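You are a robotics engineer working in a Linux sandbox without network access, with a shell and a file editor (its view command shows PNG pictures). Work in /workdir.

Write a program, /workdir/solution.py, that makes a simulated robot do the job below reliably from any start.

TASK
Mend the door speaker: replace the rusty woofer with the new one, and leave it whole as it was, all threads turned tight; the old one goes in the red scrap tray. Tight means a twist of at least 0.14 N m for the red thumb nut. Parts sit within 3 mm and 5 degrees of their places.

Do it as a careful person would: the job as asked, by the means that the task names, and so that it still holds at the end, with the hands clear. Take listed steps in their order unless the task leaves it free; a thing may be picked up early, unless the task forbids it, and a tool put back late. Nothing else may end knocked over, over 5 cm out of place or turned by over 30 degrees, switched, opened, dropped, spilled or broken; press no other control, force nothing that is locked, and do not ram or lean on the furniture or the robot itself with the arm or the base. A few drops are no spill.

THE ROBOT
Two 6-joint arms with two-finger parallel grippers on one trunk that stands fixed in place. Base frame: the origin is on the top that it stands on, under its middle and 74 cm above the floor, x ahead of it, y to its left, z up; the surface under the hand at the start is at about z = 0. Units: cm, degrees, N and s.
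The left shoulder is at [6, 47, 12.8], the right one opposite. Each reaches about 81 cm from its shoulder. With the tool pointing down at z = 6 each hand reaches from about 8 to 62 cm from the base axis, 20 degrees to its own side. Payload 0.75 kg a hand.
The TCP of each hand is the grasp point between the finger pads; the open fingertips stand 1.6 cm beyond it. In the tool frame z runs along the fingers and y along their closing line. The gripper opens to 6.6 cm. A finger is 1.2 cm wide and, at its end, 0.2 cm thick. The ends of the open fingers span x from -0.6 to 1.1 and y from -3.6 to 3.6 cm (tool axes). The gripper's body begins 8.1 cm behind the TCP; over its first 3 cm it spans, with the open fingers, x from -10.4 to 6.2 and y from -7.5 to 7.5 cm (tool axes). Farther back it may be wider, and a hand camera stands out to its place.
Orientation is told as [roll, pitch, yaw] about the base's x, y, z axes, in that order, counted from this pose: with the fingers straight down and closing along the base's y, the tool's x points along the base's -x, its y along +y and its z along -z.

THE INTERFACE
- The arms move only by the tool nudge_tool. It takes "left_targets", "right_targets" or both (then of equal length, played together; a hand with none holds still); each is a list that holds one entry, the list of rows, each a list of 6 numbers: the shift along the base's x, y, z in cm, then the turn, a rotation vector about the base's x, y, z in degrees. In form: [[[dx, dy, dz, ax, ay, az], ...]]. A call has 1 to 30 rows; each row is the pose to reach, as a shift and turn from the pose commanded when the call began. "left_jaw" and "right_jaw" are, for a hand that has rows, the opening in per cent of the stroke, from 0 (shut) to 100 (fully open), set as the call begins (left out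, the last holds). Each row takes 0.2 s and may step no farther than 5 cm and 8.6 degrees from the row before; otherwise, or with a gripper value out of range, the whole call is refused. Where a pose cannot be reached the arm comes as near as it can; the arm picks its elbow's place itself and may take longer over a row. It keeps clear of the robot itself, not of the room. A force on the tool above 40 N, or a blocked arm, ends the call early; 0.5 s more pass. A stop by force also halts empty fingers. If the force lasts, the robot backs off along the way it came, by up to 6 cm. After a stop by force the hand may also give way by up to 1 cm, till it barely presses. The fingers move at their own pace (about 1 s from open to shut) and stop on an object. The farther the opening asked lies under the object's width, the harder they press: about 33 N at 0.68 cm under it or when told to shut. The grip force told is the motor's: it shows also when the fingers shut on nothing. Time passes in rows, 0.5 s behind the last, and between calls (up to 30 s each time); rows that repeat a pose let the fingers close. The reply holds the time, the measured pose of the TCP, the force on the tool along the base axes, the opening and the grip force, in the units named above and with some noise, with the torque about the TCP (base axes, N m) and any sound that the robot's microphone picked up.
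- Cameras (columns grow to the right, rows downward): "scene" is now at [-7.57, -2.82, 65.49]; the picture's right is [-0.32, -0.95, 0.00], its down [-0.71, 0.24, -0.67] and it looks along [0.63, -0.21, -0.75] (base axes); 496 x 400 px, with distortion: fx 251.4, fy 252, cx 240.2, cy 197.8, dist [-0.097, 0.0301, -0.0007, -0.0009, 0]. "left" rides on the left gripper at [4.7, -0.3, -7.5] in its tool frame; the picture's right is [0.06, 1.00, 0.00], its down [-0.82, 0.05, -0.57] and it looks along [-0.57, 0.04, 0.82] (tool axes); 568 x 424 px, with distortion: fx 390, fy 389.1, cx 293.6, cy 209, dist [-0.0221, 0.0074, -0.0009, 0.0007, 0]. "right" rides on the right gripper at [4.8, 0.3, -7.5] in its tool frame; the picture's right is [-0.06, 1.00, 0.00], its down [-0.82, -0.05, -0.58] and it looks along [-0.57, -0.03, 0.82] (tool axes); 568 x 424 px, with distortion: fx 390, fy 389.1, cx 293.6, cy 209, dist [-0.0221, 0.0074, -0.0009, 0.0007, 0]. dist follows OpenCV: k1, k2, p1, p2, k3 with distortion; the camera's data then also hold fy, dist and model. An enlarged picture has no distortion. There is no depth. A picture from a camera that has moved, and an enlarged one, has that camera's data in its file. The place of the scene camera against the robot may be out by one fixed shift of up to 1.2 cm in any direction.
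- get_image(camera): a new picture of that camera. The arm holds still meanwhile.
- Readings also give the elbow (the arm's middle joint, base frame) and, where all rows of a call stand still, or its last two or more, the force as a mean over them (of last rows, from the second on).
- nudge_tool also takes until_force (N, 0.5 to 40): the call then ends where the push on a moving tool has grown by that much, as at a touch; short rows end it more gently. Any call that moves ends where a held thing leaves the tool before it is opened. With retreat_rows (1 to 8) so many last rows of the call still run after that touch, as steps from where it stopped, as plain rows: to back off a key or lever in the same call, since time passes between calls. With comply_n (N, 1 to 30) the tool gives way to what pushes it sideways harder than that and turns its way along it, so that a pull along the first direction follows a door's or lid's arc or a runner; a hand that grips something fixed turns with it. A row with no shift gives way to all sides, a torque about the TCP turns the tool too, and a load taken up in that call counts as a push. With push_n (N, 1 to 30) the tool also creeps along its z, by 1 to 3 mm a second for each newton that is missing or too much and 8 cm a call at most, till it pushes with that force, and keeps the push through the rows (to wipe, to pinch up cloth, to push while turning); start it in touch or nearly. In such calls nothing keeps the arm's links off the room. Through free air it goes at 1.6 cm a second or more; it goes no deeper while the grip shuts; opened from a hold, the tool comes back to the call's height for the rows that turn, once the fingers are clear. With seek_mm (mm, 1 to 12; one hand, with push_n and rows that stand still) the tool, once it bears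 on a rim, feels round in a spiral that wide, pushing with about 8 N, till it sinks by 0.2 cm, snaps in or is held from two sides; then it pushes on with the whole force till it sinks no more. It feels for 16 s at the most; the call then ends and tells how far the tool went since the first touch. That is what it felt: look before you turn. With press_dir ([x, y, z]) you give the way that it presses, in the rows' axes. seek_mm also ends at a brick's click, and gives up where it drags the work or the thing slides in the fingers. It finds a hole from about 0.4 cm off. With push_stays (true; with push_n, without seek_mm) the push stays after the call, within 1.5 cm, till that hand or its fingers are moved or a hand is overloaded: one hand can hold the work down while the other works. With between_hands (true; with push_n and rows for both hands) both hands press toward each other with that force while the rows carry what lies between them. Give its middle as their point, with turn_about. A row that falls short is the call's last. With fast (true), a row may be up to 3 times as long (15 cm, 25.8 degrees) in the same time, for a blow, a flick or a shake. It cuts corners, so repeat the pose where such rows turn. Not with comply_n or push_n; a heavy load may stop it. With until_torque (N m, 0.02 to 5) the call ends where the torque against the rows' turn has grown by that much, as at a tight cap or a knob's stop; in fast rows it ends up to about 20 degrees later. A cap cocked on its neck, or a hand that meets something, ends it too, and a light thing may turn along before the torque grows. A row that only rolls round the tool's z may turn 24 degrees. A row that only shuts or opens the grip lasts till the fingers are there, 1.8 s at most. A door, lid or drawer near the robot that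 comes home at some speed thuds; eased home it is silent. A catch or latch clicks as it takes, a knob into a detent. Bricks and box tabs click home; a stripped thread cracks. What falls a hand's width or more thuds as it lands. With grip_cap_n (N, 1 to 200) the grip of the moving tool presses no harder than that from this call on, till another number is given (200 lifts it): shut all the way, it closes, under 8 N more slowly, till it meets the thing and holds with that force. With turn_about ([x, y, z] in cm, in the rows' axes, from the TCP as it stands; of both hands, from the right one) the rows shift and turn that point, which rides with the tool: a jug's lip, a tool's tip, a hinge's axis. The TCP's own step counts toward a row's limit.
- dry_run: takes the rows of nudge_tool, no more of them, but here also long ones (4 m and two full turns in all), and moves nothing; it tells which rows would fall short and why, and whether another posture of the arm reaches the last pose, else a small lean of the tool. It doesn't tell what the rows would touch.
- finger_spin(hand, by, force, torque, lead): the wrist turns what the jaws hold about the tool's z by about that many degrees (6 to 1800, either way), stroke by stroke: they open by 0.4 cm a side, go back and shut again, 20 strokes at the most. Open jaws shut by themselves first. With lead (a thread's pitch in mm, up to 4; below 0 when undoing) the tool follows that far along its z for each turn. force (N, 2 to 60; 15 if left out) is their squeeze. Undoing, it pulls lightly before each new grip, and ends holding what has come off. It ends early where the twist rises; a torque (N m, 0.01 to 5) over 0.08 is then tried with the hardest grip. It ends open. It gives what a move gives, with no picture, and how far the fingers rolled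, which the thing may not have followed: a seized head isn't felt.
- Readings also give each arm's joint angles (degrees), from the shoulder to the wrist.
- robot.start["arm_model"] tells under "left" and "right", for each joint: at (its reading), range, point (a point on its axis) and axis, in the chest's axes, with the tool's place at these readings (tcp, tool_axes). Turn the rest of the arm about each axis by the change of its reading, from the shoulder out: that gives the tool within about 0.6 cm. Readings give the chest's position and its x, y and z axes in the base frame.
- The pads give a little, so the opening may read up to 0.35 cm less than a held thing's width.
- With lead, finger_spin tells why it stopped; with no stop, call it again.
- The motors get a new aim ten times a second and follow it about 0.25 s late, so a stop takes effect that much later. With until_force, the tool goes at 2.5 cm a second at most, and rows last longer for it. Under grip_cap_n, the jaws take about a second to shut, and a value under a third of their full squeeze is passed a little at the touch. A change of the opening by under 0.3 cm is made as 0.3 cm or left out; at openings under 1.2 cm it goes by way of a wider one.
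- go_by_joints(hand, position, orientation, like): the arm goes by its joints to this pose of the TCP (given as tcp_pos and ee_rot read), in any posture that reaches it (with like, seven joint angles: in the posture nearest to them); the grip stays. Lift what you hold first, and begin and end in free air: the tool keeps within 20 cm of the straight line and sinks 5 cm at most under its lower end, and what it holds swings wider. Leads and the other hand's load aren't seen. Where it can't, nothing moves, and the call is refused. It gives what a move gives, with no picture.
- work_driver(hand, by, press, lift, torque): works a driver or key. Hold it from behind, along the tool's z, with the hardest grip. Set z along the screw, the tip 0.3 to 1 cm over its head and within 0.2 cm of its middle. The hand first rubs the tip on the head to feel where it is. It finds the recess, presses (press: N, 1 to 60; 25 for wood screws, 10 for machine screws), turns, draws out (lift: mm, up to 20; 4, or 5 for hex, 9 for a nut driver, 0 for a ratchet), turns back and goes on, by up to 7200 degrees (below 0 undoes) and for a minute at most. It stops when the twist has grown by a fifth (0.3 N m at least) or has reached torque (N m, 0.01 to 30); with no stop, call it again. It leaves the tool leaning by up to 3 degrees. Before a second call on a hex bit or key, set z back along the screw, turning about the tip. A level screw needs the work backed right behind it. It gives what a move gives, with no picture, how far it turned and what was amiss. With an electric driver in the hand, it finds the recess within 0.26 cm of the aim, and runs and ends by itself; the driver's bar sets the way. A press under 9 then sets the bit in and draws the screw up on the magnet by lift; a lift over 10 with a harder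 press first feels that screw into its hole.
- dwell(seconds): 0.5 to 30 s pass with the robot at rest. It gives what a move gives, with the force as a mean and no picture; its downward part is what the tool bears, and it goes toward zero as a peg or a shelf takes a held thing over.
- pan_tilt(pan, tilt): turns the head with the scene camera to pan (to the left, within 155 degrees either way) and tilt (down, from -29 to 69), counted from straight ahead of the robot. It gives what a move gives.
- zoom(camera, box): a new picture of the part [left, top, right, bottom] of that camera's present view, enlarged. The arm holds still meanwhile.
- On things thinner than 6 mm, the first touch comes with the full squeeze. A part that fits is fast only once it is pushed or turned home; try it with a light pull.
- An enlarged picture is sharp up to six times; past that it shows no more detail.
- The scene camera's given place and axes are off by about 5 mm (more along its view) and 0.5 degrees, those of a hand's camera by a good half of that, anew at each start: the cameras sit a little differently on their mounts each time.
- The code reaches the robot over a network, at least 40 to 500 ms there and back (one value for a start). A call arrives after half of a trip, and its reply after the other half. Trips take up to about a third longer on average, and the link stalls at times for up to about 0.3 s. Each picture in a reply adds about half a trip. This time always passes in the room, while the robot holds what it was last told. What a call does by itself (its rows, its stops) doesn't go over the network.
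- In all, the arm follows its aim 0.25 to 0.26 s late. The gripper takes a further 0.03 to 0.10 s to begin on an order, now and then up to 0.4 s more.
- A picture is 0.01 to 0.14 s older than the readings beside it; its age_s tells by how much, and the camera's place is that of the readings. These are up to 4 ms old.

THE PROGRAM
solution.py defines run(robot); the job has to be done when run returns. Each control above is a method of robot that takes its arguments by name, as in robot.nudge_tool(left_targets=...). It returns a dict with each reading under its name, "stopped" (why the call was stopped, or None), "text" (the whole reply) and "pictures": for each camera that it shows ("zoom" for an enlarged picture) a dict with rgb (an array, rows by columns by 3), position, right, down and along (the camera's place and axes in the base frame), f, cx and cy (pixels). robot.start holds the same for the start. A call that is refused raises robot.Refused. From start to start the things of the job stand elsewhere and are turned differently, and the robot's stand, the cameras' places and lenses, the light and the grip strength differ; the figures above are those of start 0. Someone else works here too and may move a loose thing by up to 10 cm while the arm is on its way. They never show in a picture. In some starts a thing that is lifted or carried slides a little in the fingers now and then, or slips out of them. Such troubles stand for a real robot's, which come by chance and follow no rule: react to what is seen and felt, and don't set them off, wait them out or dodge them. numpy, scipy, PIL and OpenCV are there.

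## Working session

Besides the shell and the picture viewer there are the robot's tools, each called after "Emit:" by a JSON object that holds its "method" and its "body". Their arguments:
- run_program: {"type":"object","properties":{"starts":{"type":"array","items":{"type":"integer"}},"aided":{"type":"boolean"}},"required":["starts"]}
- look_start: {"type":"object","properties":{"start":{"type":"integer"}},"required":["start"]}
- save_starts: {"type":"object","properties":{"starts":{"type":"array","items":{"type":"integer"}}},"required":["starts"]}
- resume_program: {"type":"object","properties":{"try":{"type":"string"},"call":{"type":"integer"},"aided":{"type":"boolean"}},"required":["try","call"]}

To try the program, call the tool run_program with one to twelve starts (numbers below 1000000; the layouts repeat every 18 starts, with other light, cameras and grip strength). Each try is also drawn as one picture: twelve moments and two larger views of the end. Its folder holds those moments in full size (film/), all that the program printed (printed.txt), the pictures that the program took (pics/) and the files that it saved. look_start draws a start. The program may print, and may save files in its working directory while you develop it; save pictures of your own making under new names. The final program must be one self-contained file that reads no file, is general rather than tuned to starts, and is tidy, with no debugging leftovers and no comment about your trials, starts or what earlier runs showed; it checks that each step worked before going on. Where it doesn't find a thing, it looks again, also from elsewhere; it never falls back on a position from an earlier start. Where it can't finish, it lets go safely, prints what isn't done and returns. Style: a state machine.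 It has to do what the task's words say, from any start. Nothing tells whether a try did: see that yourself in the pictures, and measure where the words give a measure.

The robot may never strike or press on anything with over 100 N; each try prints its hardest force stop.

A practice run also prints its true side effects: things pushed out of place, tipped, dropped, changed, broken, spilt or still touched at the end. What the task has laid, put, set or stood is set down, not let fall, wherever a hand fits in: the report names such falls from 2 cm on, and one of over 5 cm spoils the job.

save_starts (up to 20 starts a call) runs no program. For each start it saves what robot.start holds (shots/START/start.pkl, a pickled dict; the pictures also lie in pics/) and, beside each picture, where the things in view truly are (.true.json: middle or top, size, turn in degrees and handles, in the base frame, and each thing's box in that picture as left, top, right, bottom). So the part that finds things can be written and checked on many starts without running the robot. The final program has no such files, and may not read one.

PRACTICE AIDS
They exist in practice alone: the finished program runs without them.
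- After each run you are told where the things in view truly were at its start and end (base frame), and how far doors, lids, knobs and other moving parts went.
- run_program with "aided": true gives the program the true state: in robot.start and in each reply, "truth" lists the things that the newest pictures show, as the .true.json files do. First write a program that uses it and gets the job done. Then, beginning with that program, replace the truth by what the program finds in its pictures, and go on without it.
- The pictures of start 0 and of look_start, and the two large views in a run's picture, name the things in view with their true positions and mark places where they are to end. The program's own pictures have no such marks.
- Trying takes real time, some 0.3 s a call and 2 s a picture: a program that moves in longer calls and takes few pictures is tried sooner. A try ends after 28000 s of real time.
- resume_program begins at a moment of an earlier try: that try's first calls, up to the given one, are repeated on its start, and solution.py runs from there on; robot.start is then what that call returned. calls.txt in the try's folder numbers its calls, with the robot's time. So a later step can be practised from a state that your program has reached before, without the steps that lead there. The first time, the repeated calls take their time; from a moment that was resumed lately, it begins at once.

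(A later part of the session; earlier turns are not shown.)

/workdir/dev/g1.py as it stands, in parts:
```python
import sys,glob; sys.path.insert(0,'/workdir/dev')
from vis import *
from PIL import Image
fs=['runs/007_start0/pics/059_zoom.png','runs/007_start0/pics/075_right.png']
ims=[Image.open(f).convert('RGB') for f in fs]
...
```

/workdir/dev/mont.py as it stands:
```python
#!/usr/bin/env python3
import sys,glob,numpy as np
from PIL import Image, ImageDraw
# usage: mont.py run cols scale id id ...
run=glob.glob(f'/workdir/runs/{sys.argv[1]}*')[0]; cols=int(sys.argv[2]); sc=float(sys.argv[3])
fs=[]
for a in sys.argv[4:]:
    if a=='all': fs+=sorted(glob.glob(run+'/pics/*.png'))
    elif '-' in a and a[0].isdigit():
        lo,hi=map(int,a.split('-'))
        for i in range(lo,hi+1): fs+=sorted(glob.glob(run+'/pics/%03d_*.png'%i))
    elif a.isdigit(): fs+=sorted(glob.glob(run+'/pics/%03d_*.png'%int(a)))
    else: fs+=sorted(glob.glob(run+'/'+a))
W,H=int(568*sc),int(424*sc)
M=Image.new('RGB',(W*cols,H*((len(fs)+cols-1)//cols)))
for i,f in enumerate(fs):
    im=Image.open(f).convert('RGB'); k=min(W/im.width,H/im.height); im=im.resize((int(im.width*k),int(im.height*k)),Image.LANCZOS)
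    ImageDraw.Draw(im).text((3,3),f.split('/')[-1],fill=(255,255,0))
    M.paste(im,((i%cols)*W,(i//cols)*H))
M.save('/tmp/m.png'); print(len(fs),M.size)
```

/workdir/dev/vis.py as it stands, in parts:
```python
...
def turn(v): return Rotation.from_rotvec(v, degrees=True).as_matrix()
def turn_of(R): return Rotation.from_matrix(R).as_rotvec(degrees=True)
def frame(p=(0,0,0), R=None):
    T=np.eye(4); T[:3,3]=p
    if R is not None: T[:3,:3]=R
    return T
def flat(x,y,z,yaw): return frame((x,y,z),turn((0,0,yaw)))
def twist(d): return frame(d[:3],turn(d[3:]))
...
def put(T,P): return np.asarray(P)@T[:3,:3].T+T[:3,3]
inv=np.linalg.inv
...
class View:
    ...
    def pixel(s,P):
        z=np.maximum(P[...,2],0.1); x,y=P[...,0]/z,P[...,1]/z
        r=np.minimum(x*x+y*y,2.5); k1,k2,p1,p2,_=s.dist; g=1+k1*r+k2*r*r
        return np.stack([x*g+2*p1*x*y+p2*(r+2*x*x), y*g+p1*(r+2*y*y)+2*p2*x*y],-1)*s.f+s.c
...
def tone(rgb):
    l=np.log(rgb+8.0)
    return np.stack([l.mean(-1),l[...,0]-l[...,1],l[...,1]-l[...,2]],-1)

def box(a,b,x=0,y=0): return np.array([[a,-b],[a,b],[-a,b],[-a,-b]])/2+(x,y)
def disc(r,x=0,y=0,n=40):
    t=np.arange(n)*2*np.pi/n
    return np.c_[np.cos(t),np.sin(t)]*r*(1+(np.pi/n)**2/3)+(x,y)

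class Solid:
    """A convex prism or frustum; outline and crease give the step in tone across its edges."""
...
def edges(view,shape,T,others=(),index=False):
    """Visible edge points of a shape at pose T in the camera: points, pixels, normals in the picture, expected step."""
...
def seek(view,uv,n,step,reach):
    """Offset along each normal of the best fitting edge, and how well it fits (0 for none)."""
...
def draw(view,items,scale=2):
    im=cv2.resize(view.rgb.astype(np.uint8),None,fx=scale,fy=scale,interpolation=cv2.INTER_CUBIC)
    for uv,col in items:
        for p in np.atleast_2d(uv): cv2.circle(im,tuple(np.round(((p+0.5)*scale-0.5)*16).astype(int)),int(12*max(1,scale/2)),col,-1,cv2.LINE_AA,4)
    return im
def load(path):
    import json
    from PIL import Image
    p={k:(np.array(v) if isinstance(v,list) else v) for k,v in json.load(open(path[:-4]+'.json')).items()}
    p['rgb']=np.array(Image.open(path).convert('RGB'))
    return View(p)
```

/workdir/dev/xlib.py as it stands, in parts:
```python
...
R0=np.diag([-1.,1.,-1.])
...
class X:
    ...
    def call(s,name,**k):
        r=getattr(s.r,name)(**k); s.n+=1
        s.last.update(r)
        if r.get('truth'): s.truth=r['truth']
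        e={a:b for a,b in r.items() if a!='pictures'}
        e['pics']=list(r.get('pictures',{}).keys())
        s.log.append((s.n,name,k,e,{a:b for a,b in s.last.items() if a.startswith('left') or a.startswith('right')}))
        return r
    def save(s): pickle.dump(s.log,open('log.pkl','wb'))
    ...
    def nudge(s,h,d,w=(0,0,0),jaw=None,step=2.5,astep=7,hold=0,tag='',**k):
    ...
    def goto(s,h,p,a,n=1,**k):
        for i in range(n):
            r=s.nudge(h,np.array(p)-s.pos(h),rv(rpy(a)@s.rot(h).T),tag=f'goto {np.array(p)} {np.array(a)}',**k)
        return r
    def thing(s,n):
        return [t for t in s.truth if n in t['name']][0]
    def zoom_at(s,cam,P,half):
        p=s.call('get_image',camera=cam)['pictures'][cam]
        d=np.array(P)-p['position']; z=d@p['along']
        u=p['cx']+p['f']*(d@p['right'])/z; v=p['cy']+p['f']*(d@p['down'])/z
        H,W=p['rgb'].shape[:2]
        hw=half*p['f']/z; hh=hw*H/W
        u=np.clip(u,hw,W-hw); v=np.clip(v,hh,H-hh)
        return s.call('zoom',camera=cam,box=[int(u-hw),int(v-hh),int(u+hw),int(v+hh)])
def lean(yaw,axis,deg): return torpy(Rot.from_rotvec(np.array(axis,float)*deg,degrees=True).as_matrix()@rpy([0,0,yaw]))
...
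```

View /tmp/m.png

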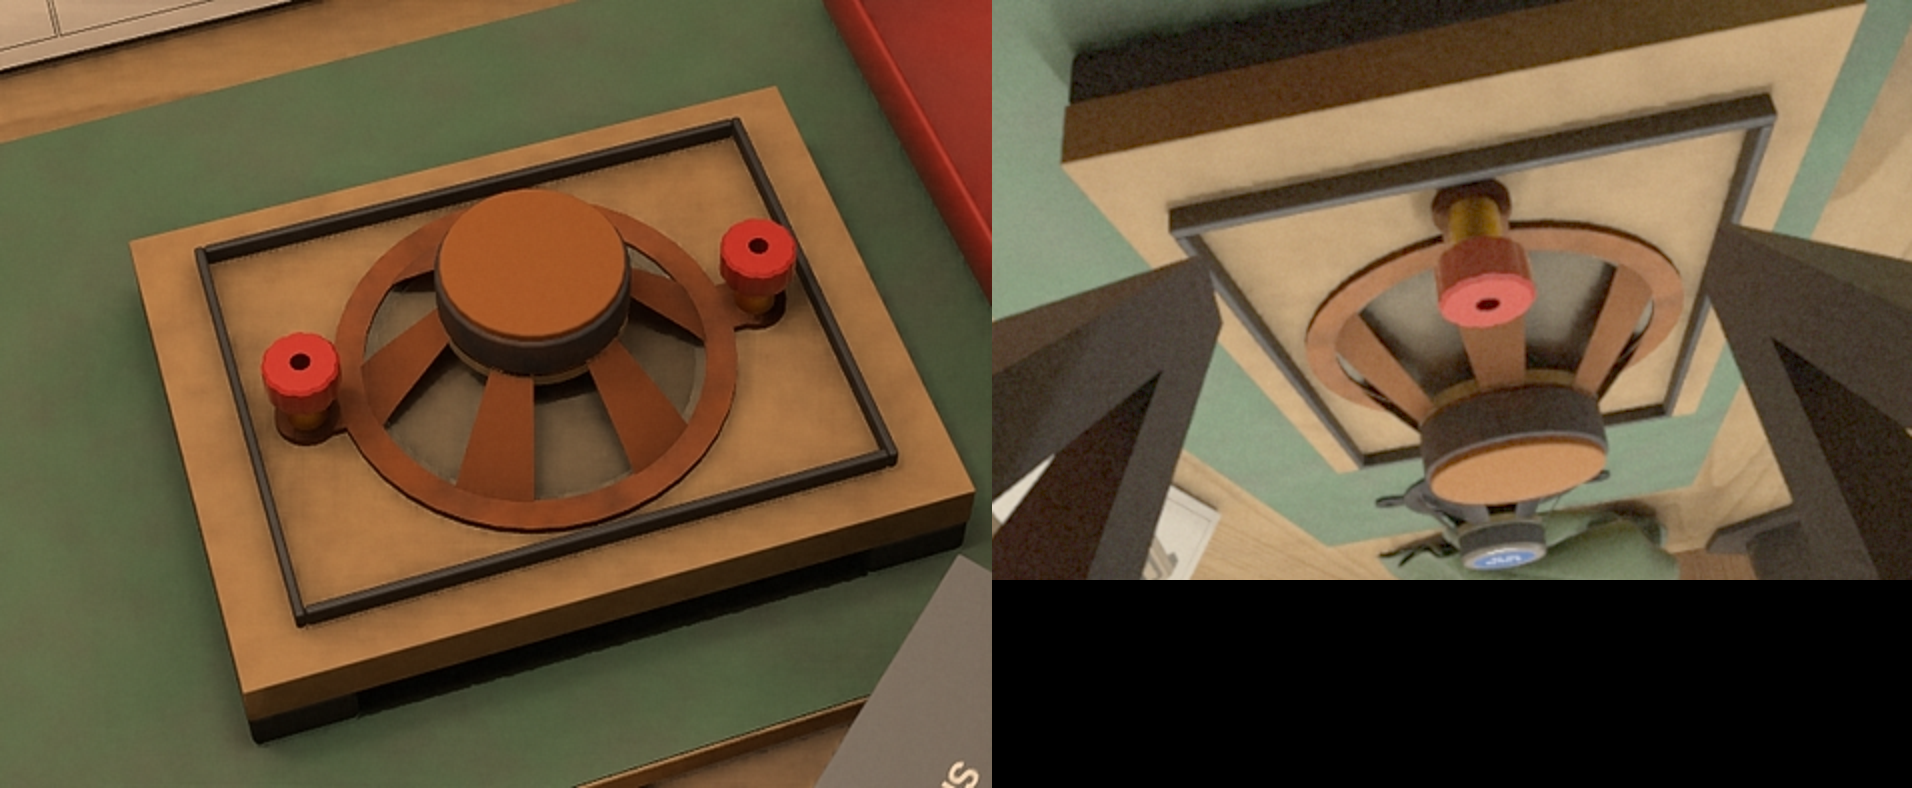

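```bash
cd /workdir; cat >> dev/vis.py <<'EOF'

def refine(scene,x0,spread,reaches,start=None):
    """Least squares on the edges of scene(x) = [(view, shape, pose in the camera, others)]."""
    x0=np.array(x0,float); spread=np.array(spread,float); x=x0.copy() if start is None else np.array(start,float)
    for reach in reaches:
        found=[]
        for view,shape,T,others in scene(x):
            P,uv,n,step=edges(view,shape,T,others); off,good=seek(view,uv,n,step,reach)
            k=good>0; found.append((P[k],n[k],(n*uv).sum(1)[k]+off[k],good[k],len(P)))
        def misfit(x):
            return np.concatenate([(v.pixel(put(T,P))*n).sum(1)-d for (v,_,T,_),(P,n,d,_,_) in zip(scene(x),found)])
        good=np.concatenate([f[3] for f in found]); r=misfit(x)
        J=np.stack([(misfit(x+1e-3*e)-r)/1e-3 for e in np.eye(len(x))],1)
        dx=np.zeros(len(x))
        for scale in np.geomspace(reach,max(0.5,reach/5),6):
            w=0.25*good/(1+((r+J@dx)/scale)**2)**2/max(1,scale)**2
            H=J.T@(J*w[:,None])+np.diag(spread**-2)
            dx=-np.linalg.solve(H,J.T@(w*r)+(x-x0)/spread**2)
        x=x+dx; r=r+J@dx
    share=[(np.abs(q)<1.2).sum()/max(f[4],1) for q,f in zip(np.split(r,np.cumsum([len(f[0]) for f in found])[:-1]),found)]
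    return x,share,np.linalg.inv(H),[f[4] for f in found]

def slide(view,uv,n,step,reach,roll):
    """Shift and roll in the picture that lay the edge points best on edges."""
    best=(0,0,0,0); blur=max(1.5,reach/14)
    t=cv2.GaussianBlur(tone(view.rgb),(0,0),blur); k=np.linspace(0,len(uv)-1,min(len(uv),300)).astype(int)
    gx,gy=(cv2.Sobel(t,cv2.CV_32F,*d)*blur*0.3 for d in ((1,0),(0,1)))
    uv,n,step=uv[k]-view.c,n[k],step[k]; g=np.arange(-reach,reach+1,blur); shifts=np.stack(np.meshgrid(g,g),-1).reshape(-1,2)
    for a in np.arange(-roll,roll+0.1,1.0):
        R=turn((0,0,a))[:2,:2]; m=n@R.T; q=((uv@R.T+view.c)[None]+shifts[:,None]).astype(np.float32)
        X,Y=(cv2.remap(d,q[...,0],q[...,1],cv2.INTER_NEAREST) for d in (gx,gy))
        score=np.clip((X*(step*m[:,:1])+Y*(step*m[:,1:])).sum(2),-0.3,1).mean(1)
        i=score.argmax(); best=max(best,(score[i],*shifts[i],a))
    score,du,dv,a=best
    return frame(R=turn(np.degrees((-dv/view.f[1],du/view.f[0],0)))@turn((0,0,a))),score
EOF
cat > dev/geo.py <<'EOF'
from vis import *
DARK=(2,0,0); BRIGHT=(-2.5,0,0); WOOD=(-1,-2,0); RED=(0,-2.5,0)
G=dict(slab0=1.6,lipx=17.4,lipy=13.2,lipw=0.3,liph=0.5,R=5.9,Ri=5.0,fl=0.3,magR=2.6,mag0=3.0,mag1=4.6,capR=2.45,cap1=4.8,
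       headR=1.1,head0=1.3,head1=2.5,shankR=0.6,boreR=0.28,stud=6.8,earR=0.95,holeR=0.35,labR=1.8,
       cx=18.1,cy=13.9,ch=5.9,hx=6.0,hy=1.5,hh=7.5)
class Mk:
    def __init__(s): s.c={}
    def __call__(s,key,*a,**k):
        o=Solid(*a,counts=s.c.get(key),**k); s.c[key]=o.counts; return o
mk=Mk()
def baffle(g):
    x,y,w,h=g['lipx'],g['lipy'],g['lipw'],3.1+g['liph']
    return [mk('slab',box(21,16),g['slab0'],3.1,WOOD,BRIGHT)]+[mk(('f',k),box(2.4,16,k*9.3),0,g['slab0']) for k in (1,-1)]+\
      [mk(('l',k),box(x,w,0,k*(y-w)/2),3.1,h,DARK) for k in (1,-1)]+[mk(('m',k),box(w,y,k*(x-w)/2),3.1,h,DARK) for k in (1,-1)]
def rusty(g):
    return [mk('fl',disc(g['R'],n=72),0,g['fl'],(1.5,-2,0)),mk('cone',disc(g['Ri']),g['fl'],g['mag0']-0.3,high=disc(2.2)),mk('mag',disc(g['magR']),g['mag0'],g['mag1'],(1,2,0)),
      mk('cap',disc(g['capR']),g['cap1']-0.02,g['cap1'],(-1,-2,0))]
def nut(g):
    return [mk('head',disc(g['headR'],n=32),g['head0'],g['head1'],RED,BRIGHT),mk('sh',disc(g['shankR'],n=24),0,g['head0']),mk('bore',disc(g['boreR'],n=12),g['head1']-0.001,g['head1']+0.001,DARK,hides=False)]
def cover(g):
    return [mk('cv',box(g['cx'],g['cy']),0,g['ch'],(0,0,0.001),BRIGHT),mk('h',box(g['hx'],g['hy']),g['ch'],g['hh'],DARK)]
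def fingers(w):
    out=[]
    for k in (1,-1):
        out.append(Solid(box(5.0,3.9,0.1,k*(w/2+1.8)),-4.2,1.75,high=box(1.5,0.6,0,k*(w/2+0.15)),gap=9))
        out.append(Solid(box(5.4,9,0.1,k*(w/2+4.6)),-8,-2.2,gap=9))
    return out
MOUNT={}
def mount(h):
    import pickle
    if h not in MOUNT:
        d=pickle.load(open('/workdir/shots/0/start.pkl','rb'))
        MOUNT[h]=inv(tool(d,h))@View(d['pictures'][h]).told
    return MOUNT[h]
def tool(d,h): return frame(d[h+'_tcp_pos'],Rotation.from_euler('xyz',d[h+'_ee_rot'],degrees=True).as_matrix()@np.diag([-1.,1,-1]))
EOF
cat > dev/g2.py <<'EOF'
import sys,glob; sys.path.insert(0,'/workdir/dev')
from geo import *
from PIL import Image
np.set_printoptions(precision=2,suppress=True,linewidth=160)
names=['007_start0/pics/059_zoom','007_start0/pics/061_zoom','007_start0/pics/064_right','007_start0/pics/068_right','007_start0/pics/071_right','007_start0/pics/075_right','008_start0/pics/083_right','008_start0/pics/086_zoom']
W=[None,None,6.6,6.6,6.6,6.6,3.97,3.97]
V=[load('runs/'+n+'.png') for n in names]
B=flat(33.5,-15.1,1.2,-91.2)
def parts(g,xw=(0,0)): return [(baffle(g),B),(rusty(g),B@flat(*xw,3.1,0)),(nut(g),B@flat(g['stud'],0,3.4,0)),(nut(g),B@flat(-g['stud'],0,3.4,0))]
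def scene(v,w,C,ps):
    it=[(s,inv(C)@T) for s,T in ps]; f=[(fingers(w),inv(mount('right')))] if w else []
    return [(v,s,T,[o for o in it if o[0] is not s]+f) for s,T in it]
ps=parts(G); C=[]
for v,w in zip(V,W):
    E=[edges(*s) for s in scene(v,w,v.told,ps)]
    D,sc=slide(v,*[np.vstack([e[i] for e in E]) for i in (1,2,3)],60,10 if w else 1)
    C0=v.told@inv(D)
    x,sh,cov,n=refine(lambda x:scene(v,w,C0@twist(x),ps),np.zeros(6),[1,1,1,3,3,3],[14,10,7,5,4,3,3])
    C.append(C0@twist(x)); print(round(sc,2),np.array(sh),n)
keys=['slab0','lipx','lipy','lipw','liph','R','magR','mag0','mag1','capR','cap1','headR','head0','head1','boreR','stud']
grp=[0,0,1,2,3,4,5,5]
for it in range(5):
    ps=parts(G); found=[]
    for v,w,c in zip(V,W,C):
        for j,s in enumerate(scene(v,w,c,ps)):
            k,uv,n,st=edges(*s,index=True); off,good=seek(v,uv,n,st,4 if it<2 else 2.5); m=good>0
            found.append((k[m],n[m],(n*uv).sum(1)[m]+off[m],good[m]))
    def mis(x,ps):
        r=[];i=0
        for v,c,gi in zip(V,C,grp):
            for s,T in ps:
                k,n,d,_=found[i]; i+=1
                P=np.vstack([q.samples for q in s])[k,:3]
                r.append((v.pixel(put(inv(c@twist(x[gi*6:gi*6+6]))@T,P))*n).sum(1)-d)
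        return np.concatenate(r)
    x=np.zeros(36); r=mis(x,ps)
    J=[(mis(x+1e-3*e,ps)-r)/1e-3 for e in np.eye(36)]+[(mis(x,parts({**G,k:G[k]+1e-3}))-r)/1e-3 for k in keys]
    J=np.array(J).T; dx=np.zeros(J.shape[1])
    for _ in range(8):
        w=1/(1+((r+J@dx)/0.8)**2)**2; H=J.T@(J*w[:,None])+np.eye(len(dx))*1
        dx=-np.linalg.solve(H,J.T@(w*r))
    C=[c@twist(dx[g*6:g*6+6]) for c,g in zip(C,grp)]
    for k,d in zip(keys,dx[36:]): G[k]+=d
    print(np.median(abs(r+J@dx)))
print({k:round(float(G[k]),3) for k in keys})
ims=[]
for v,w,c in zip(V,W,C):
    if w: 
        Tt=c@inv(mount('right')); Tr=v.told@inv(mount('right')); print('tool err',Tt[:3,3]-Tr[:3,3],turn_of(Tt[:3,:3]@Tr[:3,:3].T))
    else: print('cam err',c[:3,3]-v.told[:3,3],turn_of(c[:3,:3]@v.told[:3,:3].T))
    items=[]
    for s in scene(v,w,c,parts(G)):
        P,uv,n,st=edges(*s); off,good=seek(v,uv,n,st,2.5); ok=(good>0)&(abs(off)<1)
        items+=[(uv[ok],(0,255,0)),(uv[~ok],(0,200,255))]
    ims.append(cv2.resize(draw(v,items,2),(760,568),interpolation=cv2.INTER_AREA))
Image.fromarray(np.vstack([np.hstack([ims[0],ims[4]]),np.hstack([ims[5],ims[6]])])).save('/tmp/m.png')
EOF
time python3 dev/g2.py
```

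```text
0.81 [0.88 0.52 0.66 0.67] [743, 220, 68, 69]
0.59 [0.72 0.48 0.48 0.39] [297, 220, 48, 69]
0.63 [0.98 0.52 0.68 0.52] [364, 202, 66, 66]
0.54 [0.86 0.52 0.66 0.  ] [472, 223, 64, 0]
0.55 [0.92 0.41 0.34 0.71] [520, 206, 65, 68]
0.77 [0.84 0.63 0.44 0.  ] [555, 206, 68, 0]
0.45 [0.66 0.3  0.12 0.62] [239, 99, 65, 52]
0.49 [1.   0.6  0.57 0.  ] [8, 35, 65, 0]
0.2758647232883883
0.22349538843420808
0.2026532124310021
0.2009859028858748
0.20176591956733686
{'slab0': 1.488, 'lipx': 17.43, 'lipy': 13.18, 'lipw': 0.252, 'liph': 0.664, 'R': 5.909, 'magR': 2.753, 'mag0': 3.256, 'mag1': 4.748, 'capR': 2.584, 'cap1': 4.78, 'headR': 1.083, 'head0': 1.462, 'head1': 2.45, 'boreR': 0.264, 'stud': 6.825}
cam err [-0.81  0.43  0.11] [0.8  0.4  0.13]
cam err [-0.98  0.5  -0.11] [0.64 0.22 0.26]
tool err [ 0.17 -0.82  0.69] [-0.08  3.61 -6.03]
tool err [ 0.16 -0.73  0.66] [-0.31  3.68 -6.71]
tool err [ 0.02 -0.22  0.6 ] [ 0.07  3.82 -6.85]
tool err [ 0.38 -0.02  0.86] [ 2.73  5.84 -5.14]
tool err [ 0.12 -0.22  0.55] [-0.03  3.96 -7.2 ]
tool err [ 0.1  -0.53  0.89] [-0.22  3.79 -7.1 ]
real	0m13.382s
user	0m13.809s
sys	0m0.375s
```

View /tmp/m.png

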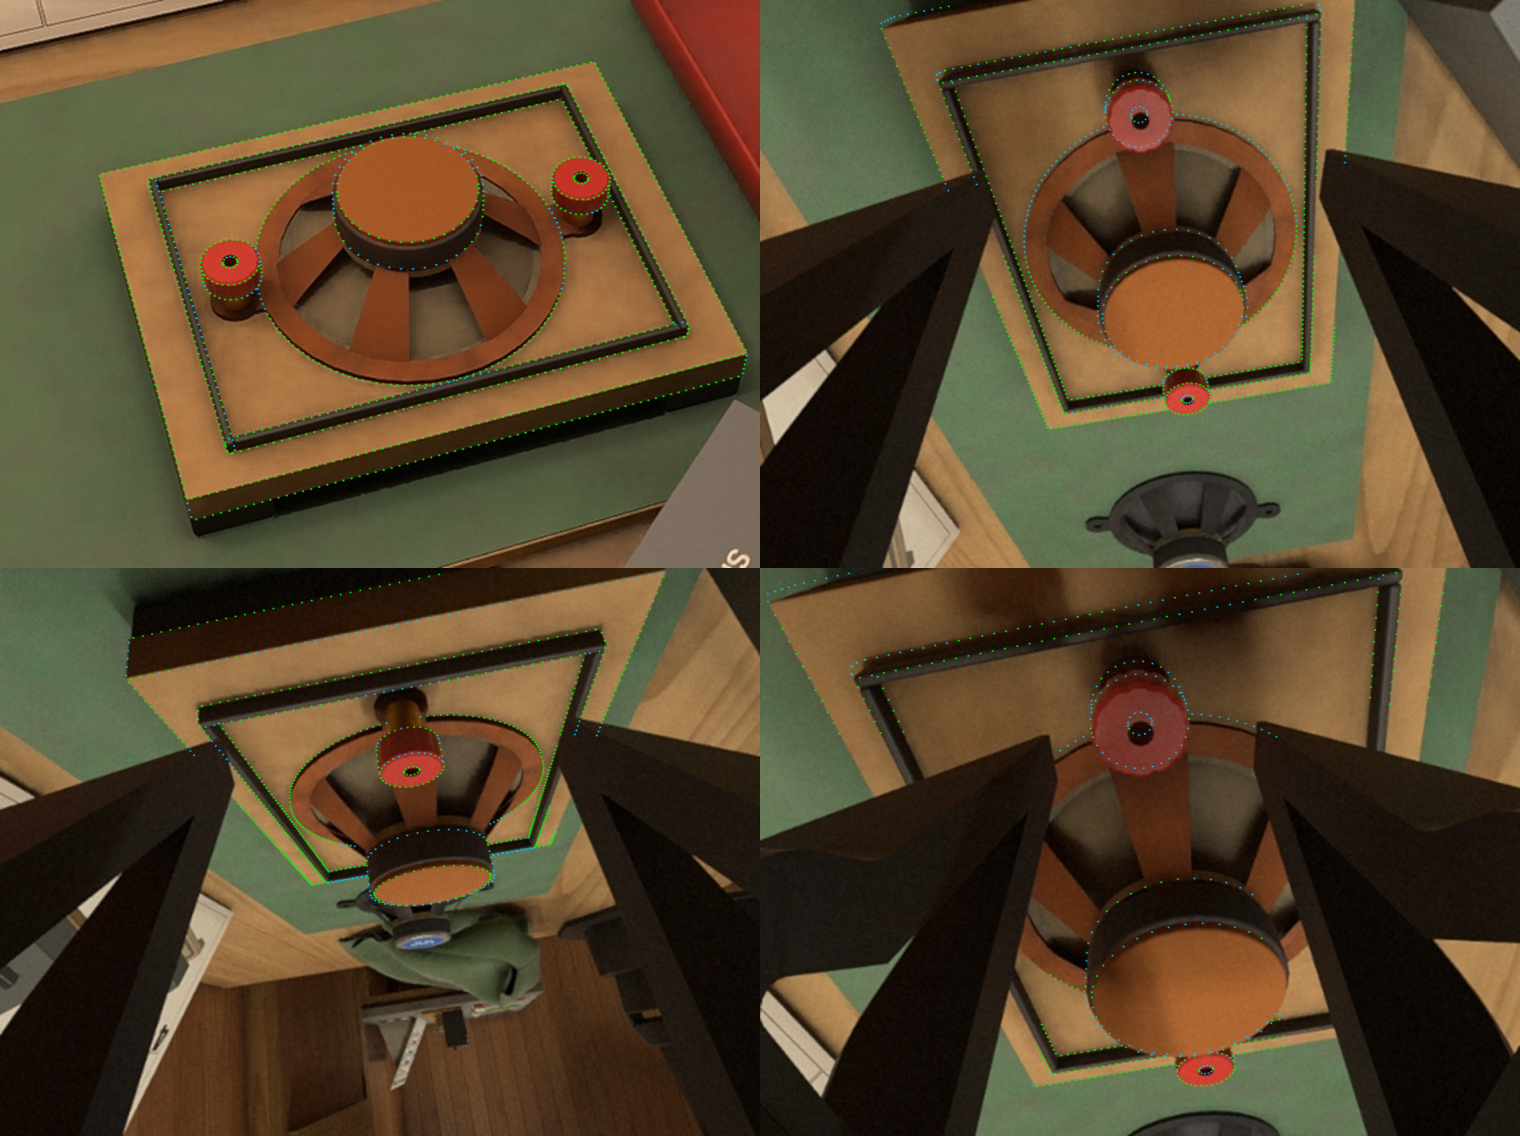

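```bash
cd /workdir; cat > dev/e6.py <<'EOF'
def run(robot):
    x=X(robot); h='right'; g='left'
    try:
        c=np.array(x.thing('cover')['centre']); c[2]=0
        w=np.array(x.thing('woofer')['centre']); w[2]=0
        x.goto(g,[28,40,30],[0,0,0],step=3)
        x.goto(h,[25,-42,30],[0,0,0],step=3)
        x.zoom_at('scene',c+[0,0,5],42)
        x.zoom_at('scene',c+[0,0,5],17)
        x.zoom_at('scene',w+[0,0,3],11)
        for p,a in [((-6,0,30),(0,0,0)),((-8,0,22),(0,0,0)),((-12,3,18),(0,0,0)),((-6,-6,22),(0,0,45)),((0,-8,22),(0,0,90)),((0,-12,17),(0,0,90)),((0,-4,30),(0,0,90)),
                    ((4,-6,22),(0,0,135)),((6,0,22),(0,0,170)),((0,-16,18),lean(90,[1,0,0],15)),((-5,-14,20),(0,0,60)),((-4,6,22),(0,0,-45)),((0,7,22),(0,0,-90)),((0,11,17),(0,0,-90)),((-14,8,16),(0,0,-30)),
                    ((-16,-4,14),(0,0,10)),((-8,0,22),(0,0,0)),((-10,0,22),(0,-10,0)),((-6,0,22),(0,10,0)),((-8,0,22),(10,0,0)),((-8,0,22),(0,0,0))]:
            x.goto(h,c+p,a,step=3); x.call('get_image',camera=h)
        for j in (60,30,0,100):
            x.nudge(h,[0,0,0],jaw=j); x.call('get_image',camera=h)
        x.goto(h,[25,-42,30],[0,0,0],step=3)
        for p,a in [((0,20,26),(0,0,-60)),((0,16,20),(0,0,-90)),((0,22,16),(0,0,-90)),((-10,16,18),(0,0,-45)),((0,14,22),lean(-90,[1,0,0],-15)),((0,12,24),lean(0,[1,0,0],-30)),((0,12,22),lean(90,[1,0,0],-40)),((0,12,16),lean(90,[1,0,0],-30)),((0,12,11),lean(90,[1,0,0],-30))]:
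            x.goto(g,c+p,a,step=3); x.call('get_image',camera=g)
        x.goto(g,c+[0,22,24],lean(90,[1,0,0],-20),step=3)
        for p,a in [((-4,0,20),(0,0,0)),((-2,0,14),(0,0,0)),((0,3,16),(0,0,-70))]:
            x.goto(g,w+p,a,step=3); x.call('get_image',camera=g)
        pickle.dump({k:v for k,v in robot.start.items()},open('start.pkl','wb'))
    finally: x.save()
EOF
cat dev/xlib.py dev/e6.py > solution.py
```

```text
(no output)
```

Emit:
{"method": "run_program", "body": {"starts": [0,1,7], "aided": true}}

```text
start 0: the program ran to its end; ended at 82 s after 84 calls; force stops 0; side effects: none; picture: runs/009_start0/film.png
truly, at the start (base frame, cm): new woofer middle [35.9, 11.7, 3.6], turned -9.0 degrees; grey splash cover middle [33.8, -14.8, 8.1], turned -90.0 degrees; scrap top [37.8, -39.1, 1.6], turned -90.0 degrees; green work shorts middle [33.2, 33.1, 3.4], its own corners (two of the hem, then the upper outer ends) [[32.2, 28.5, 0.1], [45.1, 29.4, 0.1], [45.0, 39.8, 0.5], [30.2, 42.4, 0.2]], the middle of its top edge [40.8, 35.1, 0.1], 18% lying open; red scrap tray middle [37.8, -39.1, 2.6], turned -90.0 degrees; speaker baffle middle [33.8, -14.8, 3.5], turned -90.0 degrees; green work board middle [35.8, -14.8, 0.6], turned -90.0 degrees
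truly, at the end (base frame, cm): new woofer middle [35.9, 11.7, 3.6], turned -9.0 degrees; grey splash cover middle [33.8, -14.8, 8.1], turned -90.0 degrees; scrap top [37.8, -39.1, 1.6], turned -90.0 degrees; green work shorts middle [33.2, 33.1, 3.4], its own corners (two of the hem, then the upper outer ends) [[32.2, 28.5, 0.1], [45.1, 29.4, 0.1], [45.0, 39.8, 0.5], [30.2, 42.4, 0.2]], the middle of its top edge [40.8, 35.1, 0.1], 18% lying open; red scrap tray middle [37.8, -39.1, 2.6], turned -90.0 degrees; speaker baffle middle [33.8, -14.8, 3.5], turned -90.0 degrees; green work board middle [35.8, -14.8, 0.6], turned -90.0 degrees; speaker leaflet middle [63.2, -11.2, 13.3], turned -90.0 degrees

start 1: the program ran to its end; ended at 87 s after 84 calls; force stops 0; side effects: none; picture: runs/009_start1/film.png
truly, at the start (base frame, cm): new woofer middle [32.2, 9.3, 3.6], turned -44.0 degrees; grey splash cover middle [28.8, -14.8, 8.1], turned -90.0 degrees; scrap top [32.8, -39.1, 1.6], turned -90.0 degrees; speaker baffle middle [28.8, -14.8, 3.5], turned -90.0 degrees; green work board middle [30.8, -14.8, 0.6], turned -90.0 degrees; speaker leaflet middle [57.2, -8.3, 13.3], turned -89.0 degrees; red scrap tray middle [32.8, -39.1, 2.6], turned -90.0 degrees; green work shorts middle [28.2, 33.1, 3.4], its own corners (two of the hem, then the upper outer ends) [[27.2, 28.5, 0.1], [40.1, 29.4, 0.1], [40.0, 39.8, 0.5], [25.2, 42.4, 0.2]], the middle of its top edge [35.8, 35.1, 0.1], 18% lying open
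truly, at the end (base frame, cm): new woofer middle [32.2, 9.3, 3.6], turned -44.0 degrees; grey splash cover middle [28.8, -14.8, 8.1], turned -90.0 degrees; scrap top [32.8, -39.1, 1.6], turned -90.0 degrees; green work shorts middle [28.2, 33.1, 3.4], its own corners (two of the hem, then the upper outer ends) [[27.2, 28.5, 0.1], [40.1, 29.4, 0.1], [40.0, 39.8, 0.5], [25.2, 42.4, 0.2]], the middle of its top edge [35.8, 35.1, 0.1], 18% lying open; speaker baffle middle [28.8, -14.8, 3.5], turned -90.0 degrees; red scrap tray middle [32.8, -39.1, 2.6], turned -90.0 degrees; green work board middle [30.8, -14.8, 0.6], turned -90.0 degrees; speaker leaflet middle [57.2, -8.3, 13.3], turned -89.0 degrees

start 7: the program ran to its end; ended at 102 s after 84 calls; force stops 0; side effects: none; picture: runs/009_start7/film.png
truly, at the start (base frame, cm): new woofer middle [36.5, 17.8, 3.6], turned 114.0 degrees; grey splash cover middle [33.8, -9.8, 8.1], turned -90.0 degrees; scrap top [37.8, -34.1, 1.6], turned -90.0 degrees; speaker baffle middle [33.8, -9.8, 3.5], turned -90.0 degrees; green work board middle [35.8, -9.8, 0.6], turned -90.0 degrees; red scrap tray middle [37.8, -34.1, 2.6], turned -90.0 degrees; speaker leaflet middle [61.9, -7.2, 13.3], turned -91.0 degrees; green work shorts middle [33.2, 38.1, 3.4], its own corners (two of the hem, then the upper outer ends) [[32.2, 33.5, 0.1], [45.1, 34.4, 0.1], [45.0, 44.9, 0.5], [30.2, 47.4, 0.2]], the middle of its top edge [40.8, 40.1, 0.1], 18% lying open
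truly, at the end (base frame, cm): new woofer middle [36.5, 17.8, 3.6], turned 114.0 degrees; grey splash cover middle [33.8, -9.8, 8.1], turned -90.0 degrees; scrap top [37.8, -34.1, 1.6], turned -90.0 degrees; green work shorts middle [33.2, 38.1, 3.4], its own corners (two of the hem, then the upper outer ends) [[32.2, 33.5, 0.1], [45.1, 34.4, 0.1], [45.0, 44.9, 0.5], [30.2, 47.4, 0.2]], the middle of its top edge [40.8, 40.1, 0.1], 18% lying open; red scrap tray middle [37.8, -34.1, 2.6], turned -90.0 degrees; speaker baffle middle [33.8, -9.8, 3.5], turned -90.0 degrees; green work board middle [35.8, -9.8, 0.6], turned -90.0 degrees; speaker leaflet middle [61.9, -7.2, 13.3], turned -91.0 degrees
```

```bash
cd /workdir; ls runs; dev/mont.py 010 7 0.42 'pics/*_[rlz]*.png'
```

```text
002_start0
003_start0
004_start0
005_start0
006_start0
007_start0
008_start0
009_start0
009_start1
009_start7Traceback (most recent call last):
  File "/workdir/dev/mont.py", line 5, in <module>
    run=glob.glob(f'/workdir/runs/{sys.argv[1]}*')[0]; cols=int(sys.argv[2]); sc=float(sys.argv[3])
        ~~~~~~~~~~~~~~~~~~~~~~~~~~~~~~~~~~~~~~~~~~^^^
IndexError: list index out of range
```

View /tmp/m.png

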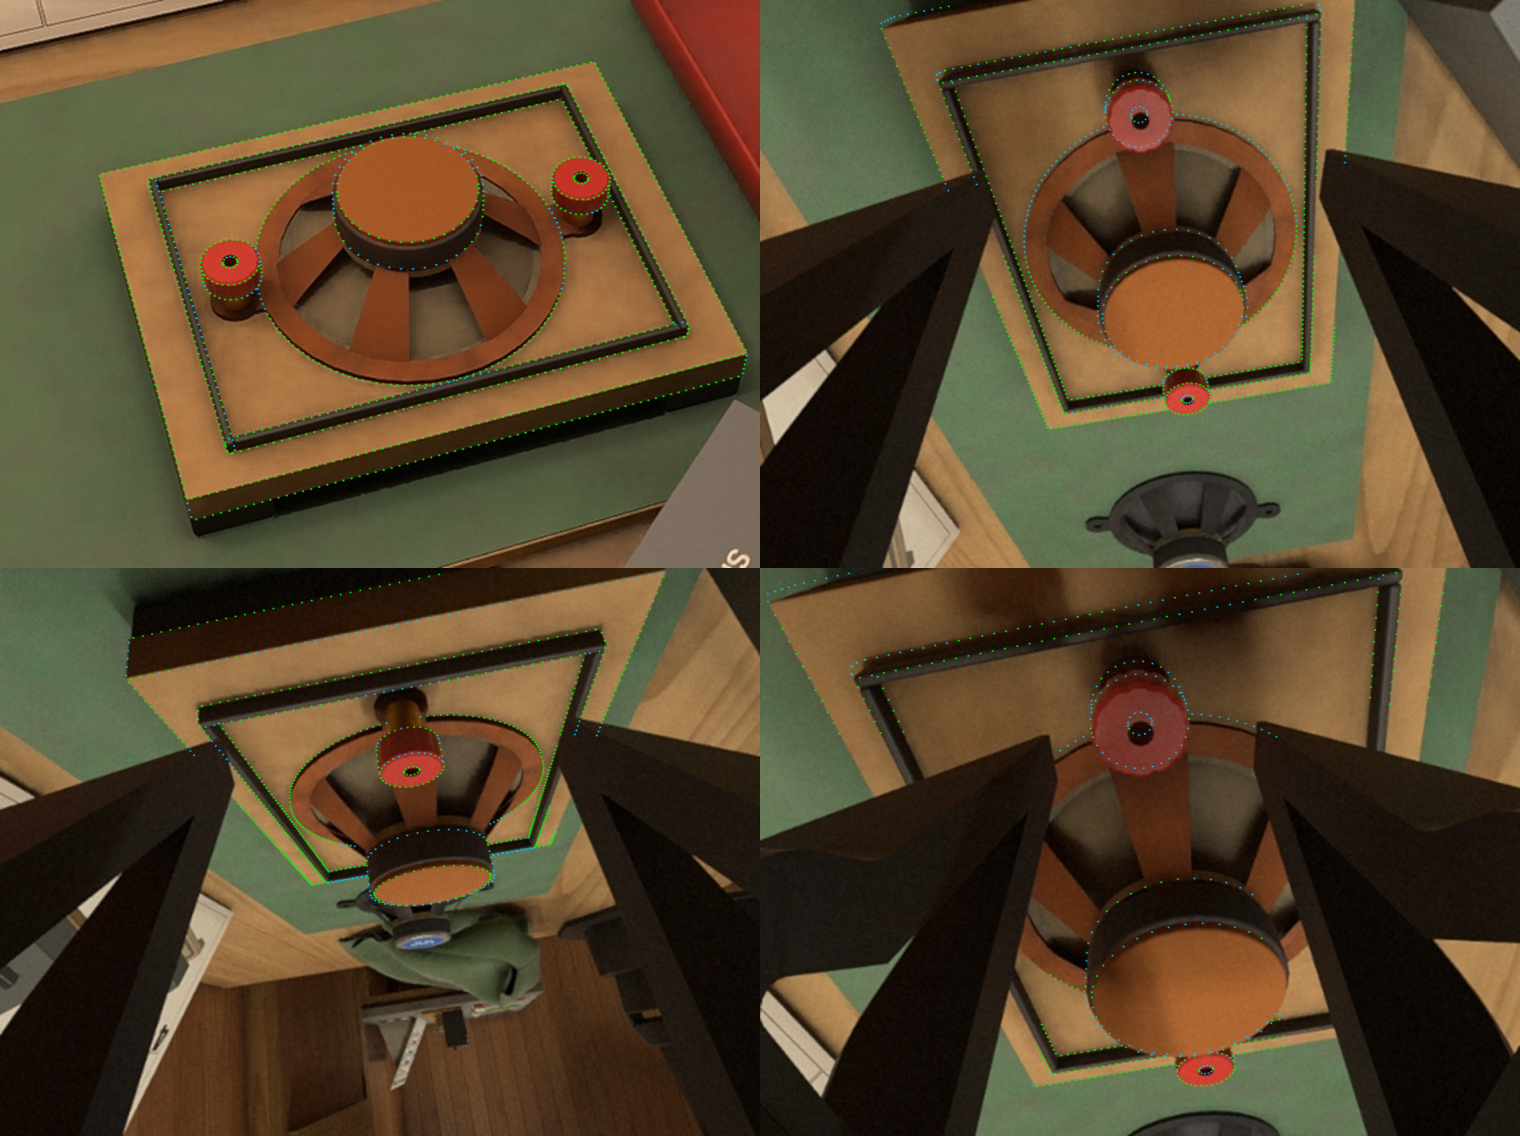

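```bash
cd /workdir; dev/mont.py 009_start1 7 0.38 'pics/*_[rlz]*.png'
```

```text
42 (1505, 966)
```

View /tmp/m.png

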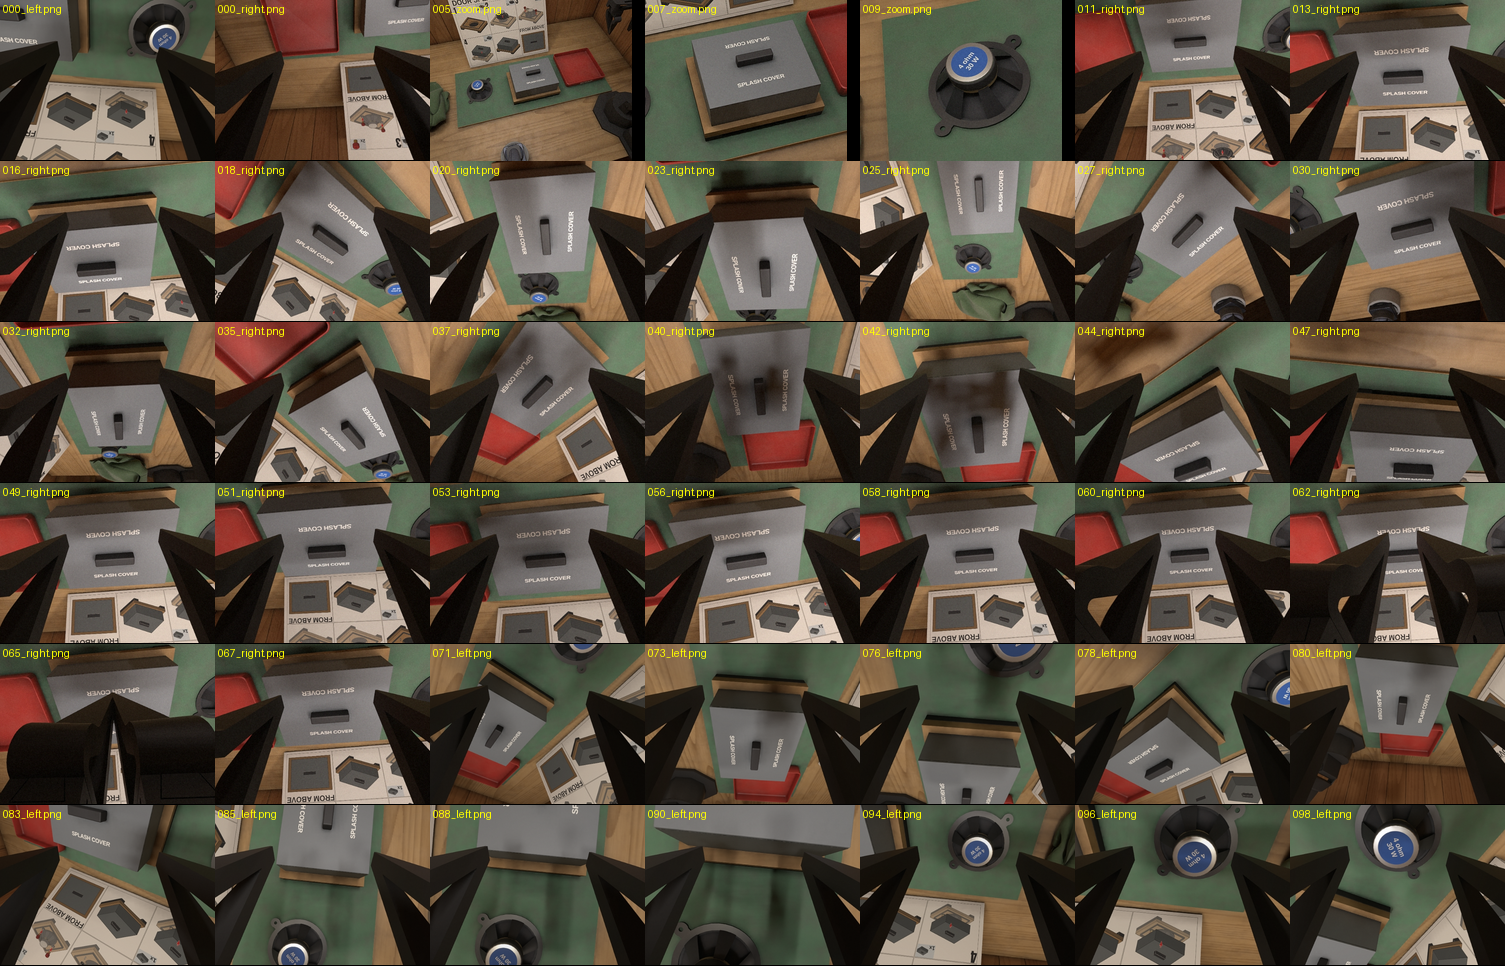

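```bash
cd /workdir; cat > dev/g3.py <<'EOF'
import sys,glob,pickle; sys.path.insert(0,'/workdir/dev')
from geo import *
from PIL import Image
np.set_printoptions(precision=2,suppress=True,linewidth=160)
for s in (0,1,2,7,8):
    d=pickle.load(open(f'shots/{s}/start.pkl','rb'))
    for h in ('left','right'):
        v=View(d['pictures'][h]); M=inv(tool(d,h))@v.told
        print(s,h,M[:3,3],M[:3,2],M[:3,0],v.f,v.c,v.dist[:2])
ims=[]
for n in ('058','060','062','065'):
    a=np.array(Image.open(f'runs/009_start1/pics/{n}_right.png').convert('RGB'))/255.
    ims.append(cv2.resize((255*np.clip(a*2.2,0,1)**0.6).astype(np.uint8),None,fx=1.35,fy=1.35,interpolation=cv2.INTER_CUBIC))
Image.fromarray(np.vstack([np.hstack(ims[:2]),np.hstack(ims[2:])])).save('/tmp/m.png')
EOF
python3 dev/g3.py
```

```text
0 left [ 4.73 -0.31 -7.51] [-0.57  0.04  0.82] [ 0.06  1.   -0.  ] [390.  389.1] [293.6 209. ] [-0.02  0.01]
0 right [ 4.82  0.29 -7.53] [-0.57 -0.03  0.82] [-0.06  1.   -0.  ] [390.  389.1] [293.6 209. ] [-0.02  0.01]
1 left [ 4.78 -0.27 -7.52] [-0.57  0.04  0.82] [ 0.06  1.   -0.  ] [390.  389.1] [293.6 209. ] [-0.02  0.01]
1 right [ 4.79  0.29 -7.56] [-0.57 -0.03  0.82] [-0.06  1.   -0.  ] [390.  389.1] [293.6 209. ] [-0.02  0.01]
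2 left [ 4.75 -0.3  -7.48] [-0.57  0.03  0.82] [0.06 1.   0.  ] [390.  389.1] [293.6 209. ] [-0.02  0.01]
2 right [ 4.72  0.33 -7.52] [-0.58 -0.03  0.82] [-0.06  1.   -0.  ] [390.  389.1] [293.6 209. ] [-0.02  0.01]
7 left [ 4.77 -0.32 -7.5 ] [-0.57  0.04  0.82] [ 0.06  1.   -0.  ] [390.  389.1] [293.6 209. ] [-0.02  0.01]
7 right [ 4.8   0.32 -7.54] [-0.57 -0.03  0.82] [-0.06  1.   -0.  ] [390.  389.1] [293.6 209. ] [-0.02  0.01]
8 left [ 4.74 -0.28 -7.47] [-0.57  0.03  0.82] [ 0.06  1.   -0.  ] [390.  389.1] [293.6 209. ] [-0.02  0.01]
8 right [ 4.74  0.25 -7.54] [-0.57 -0.03  0.82] [-0.06  1.   -0.  ] [390.  389.1] [293.6 209. ] [-0.02  0.01]
```

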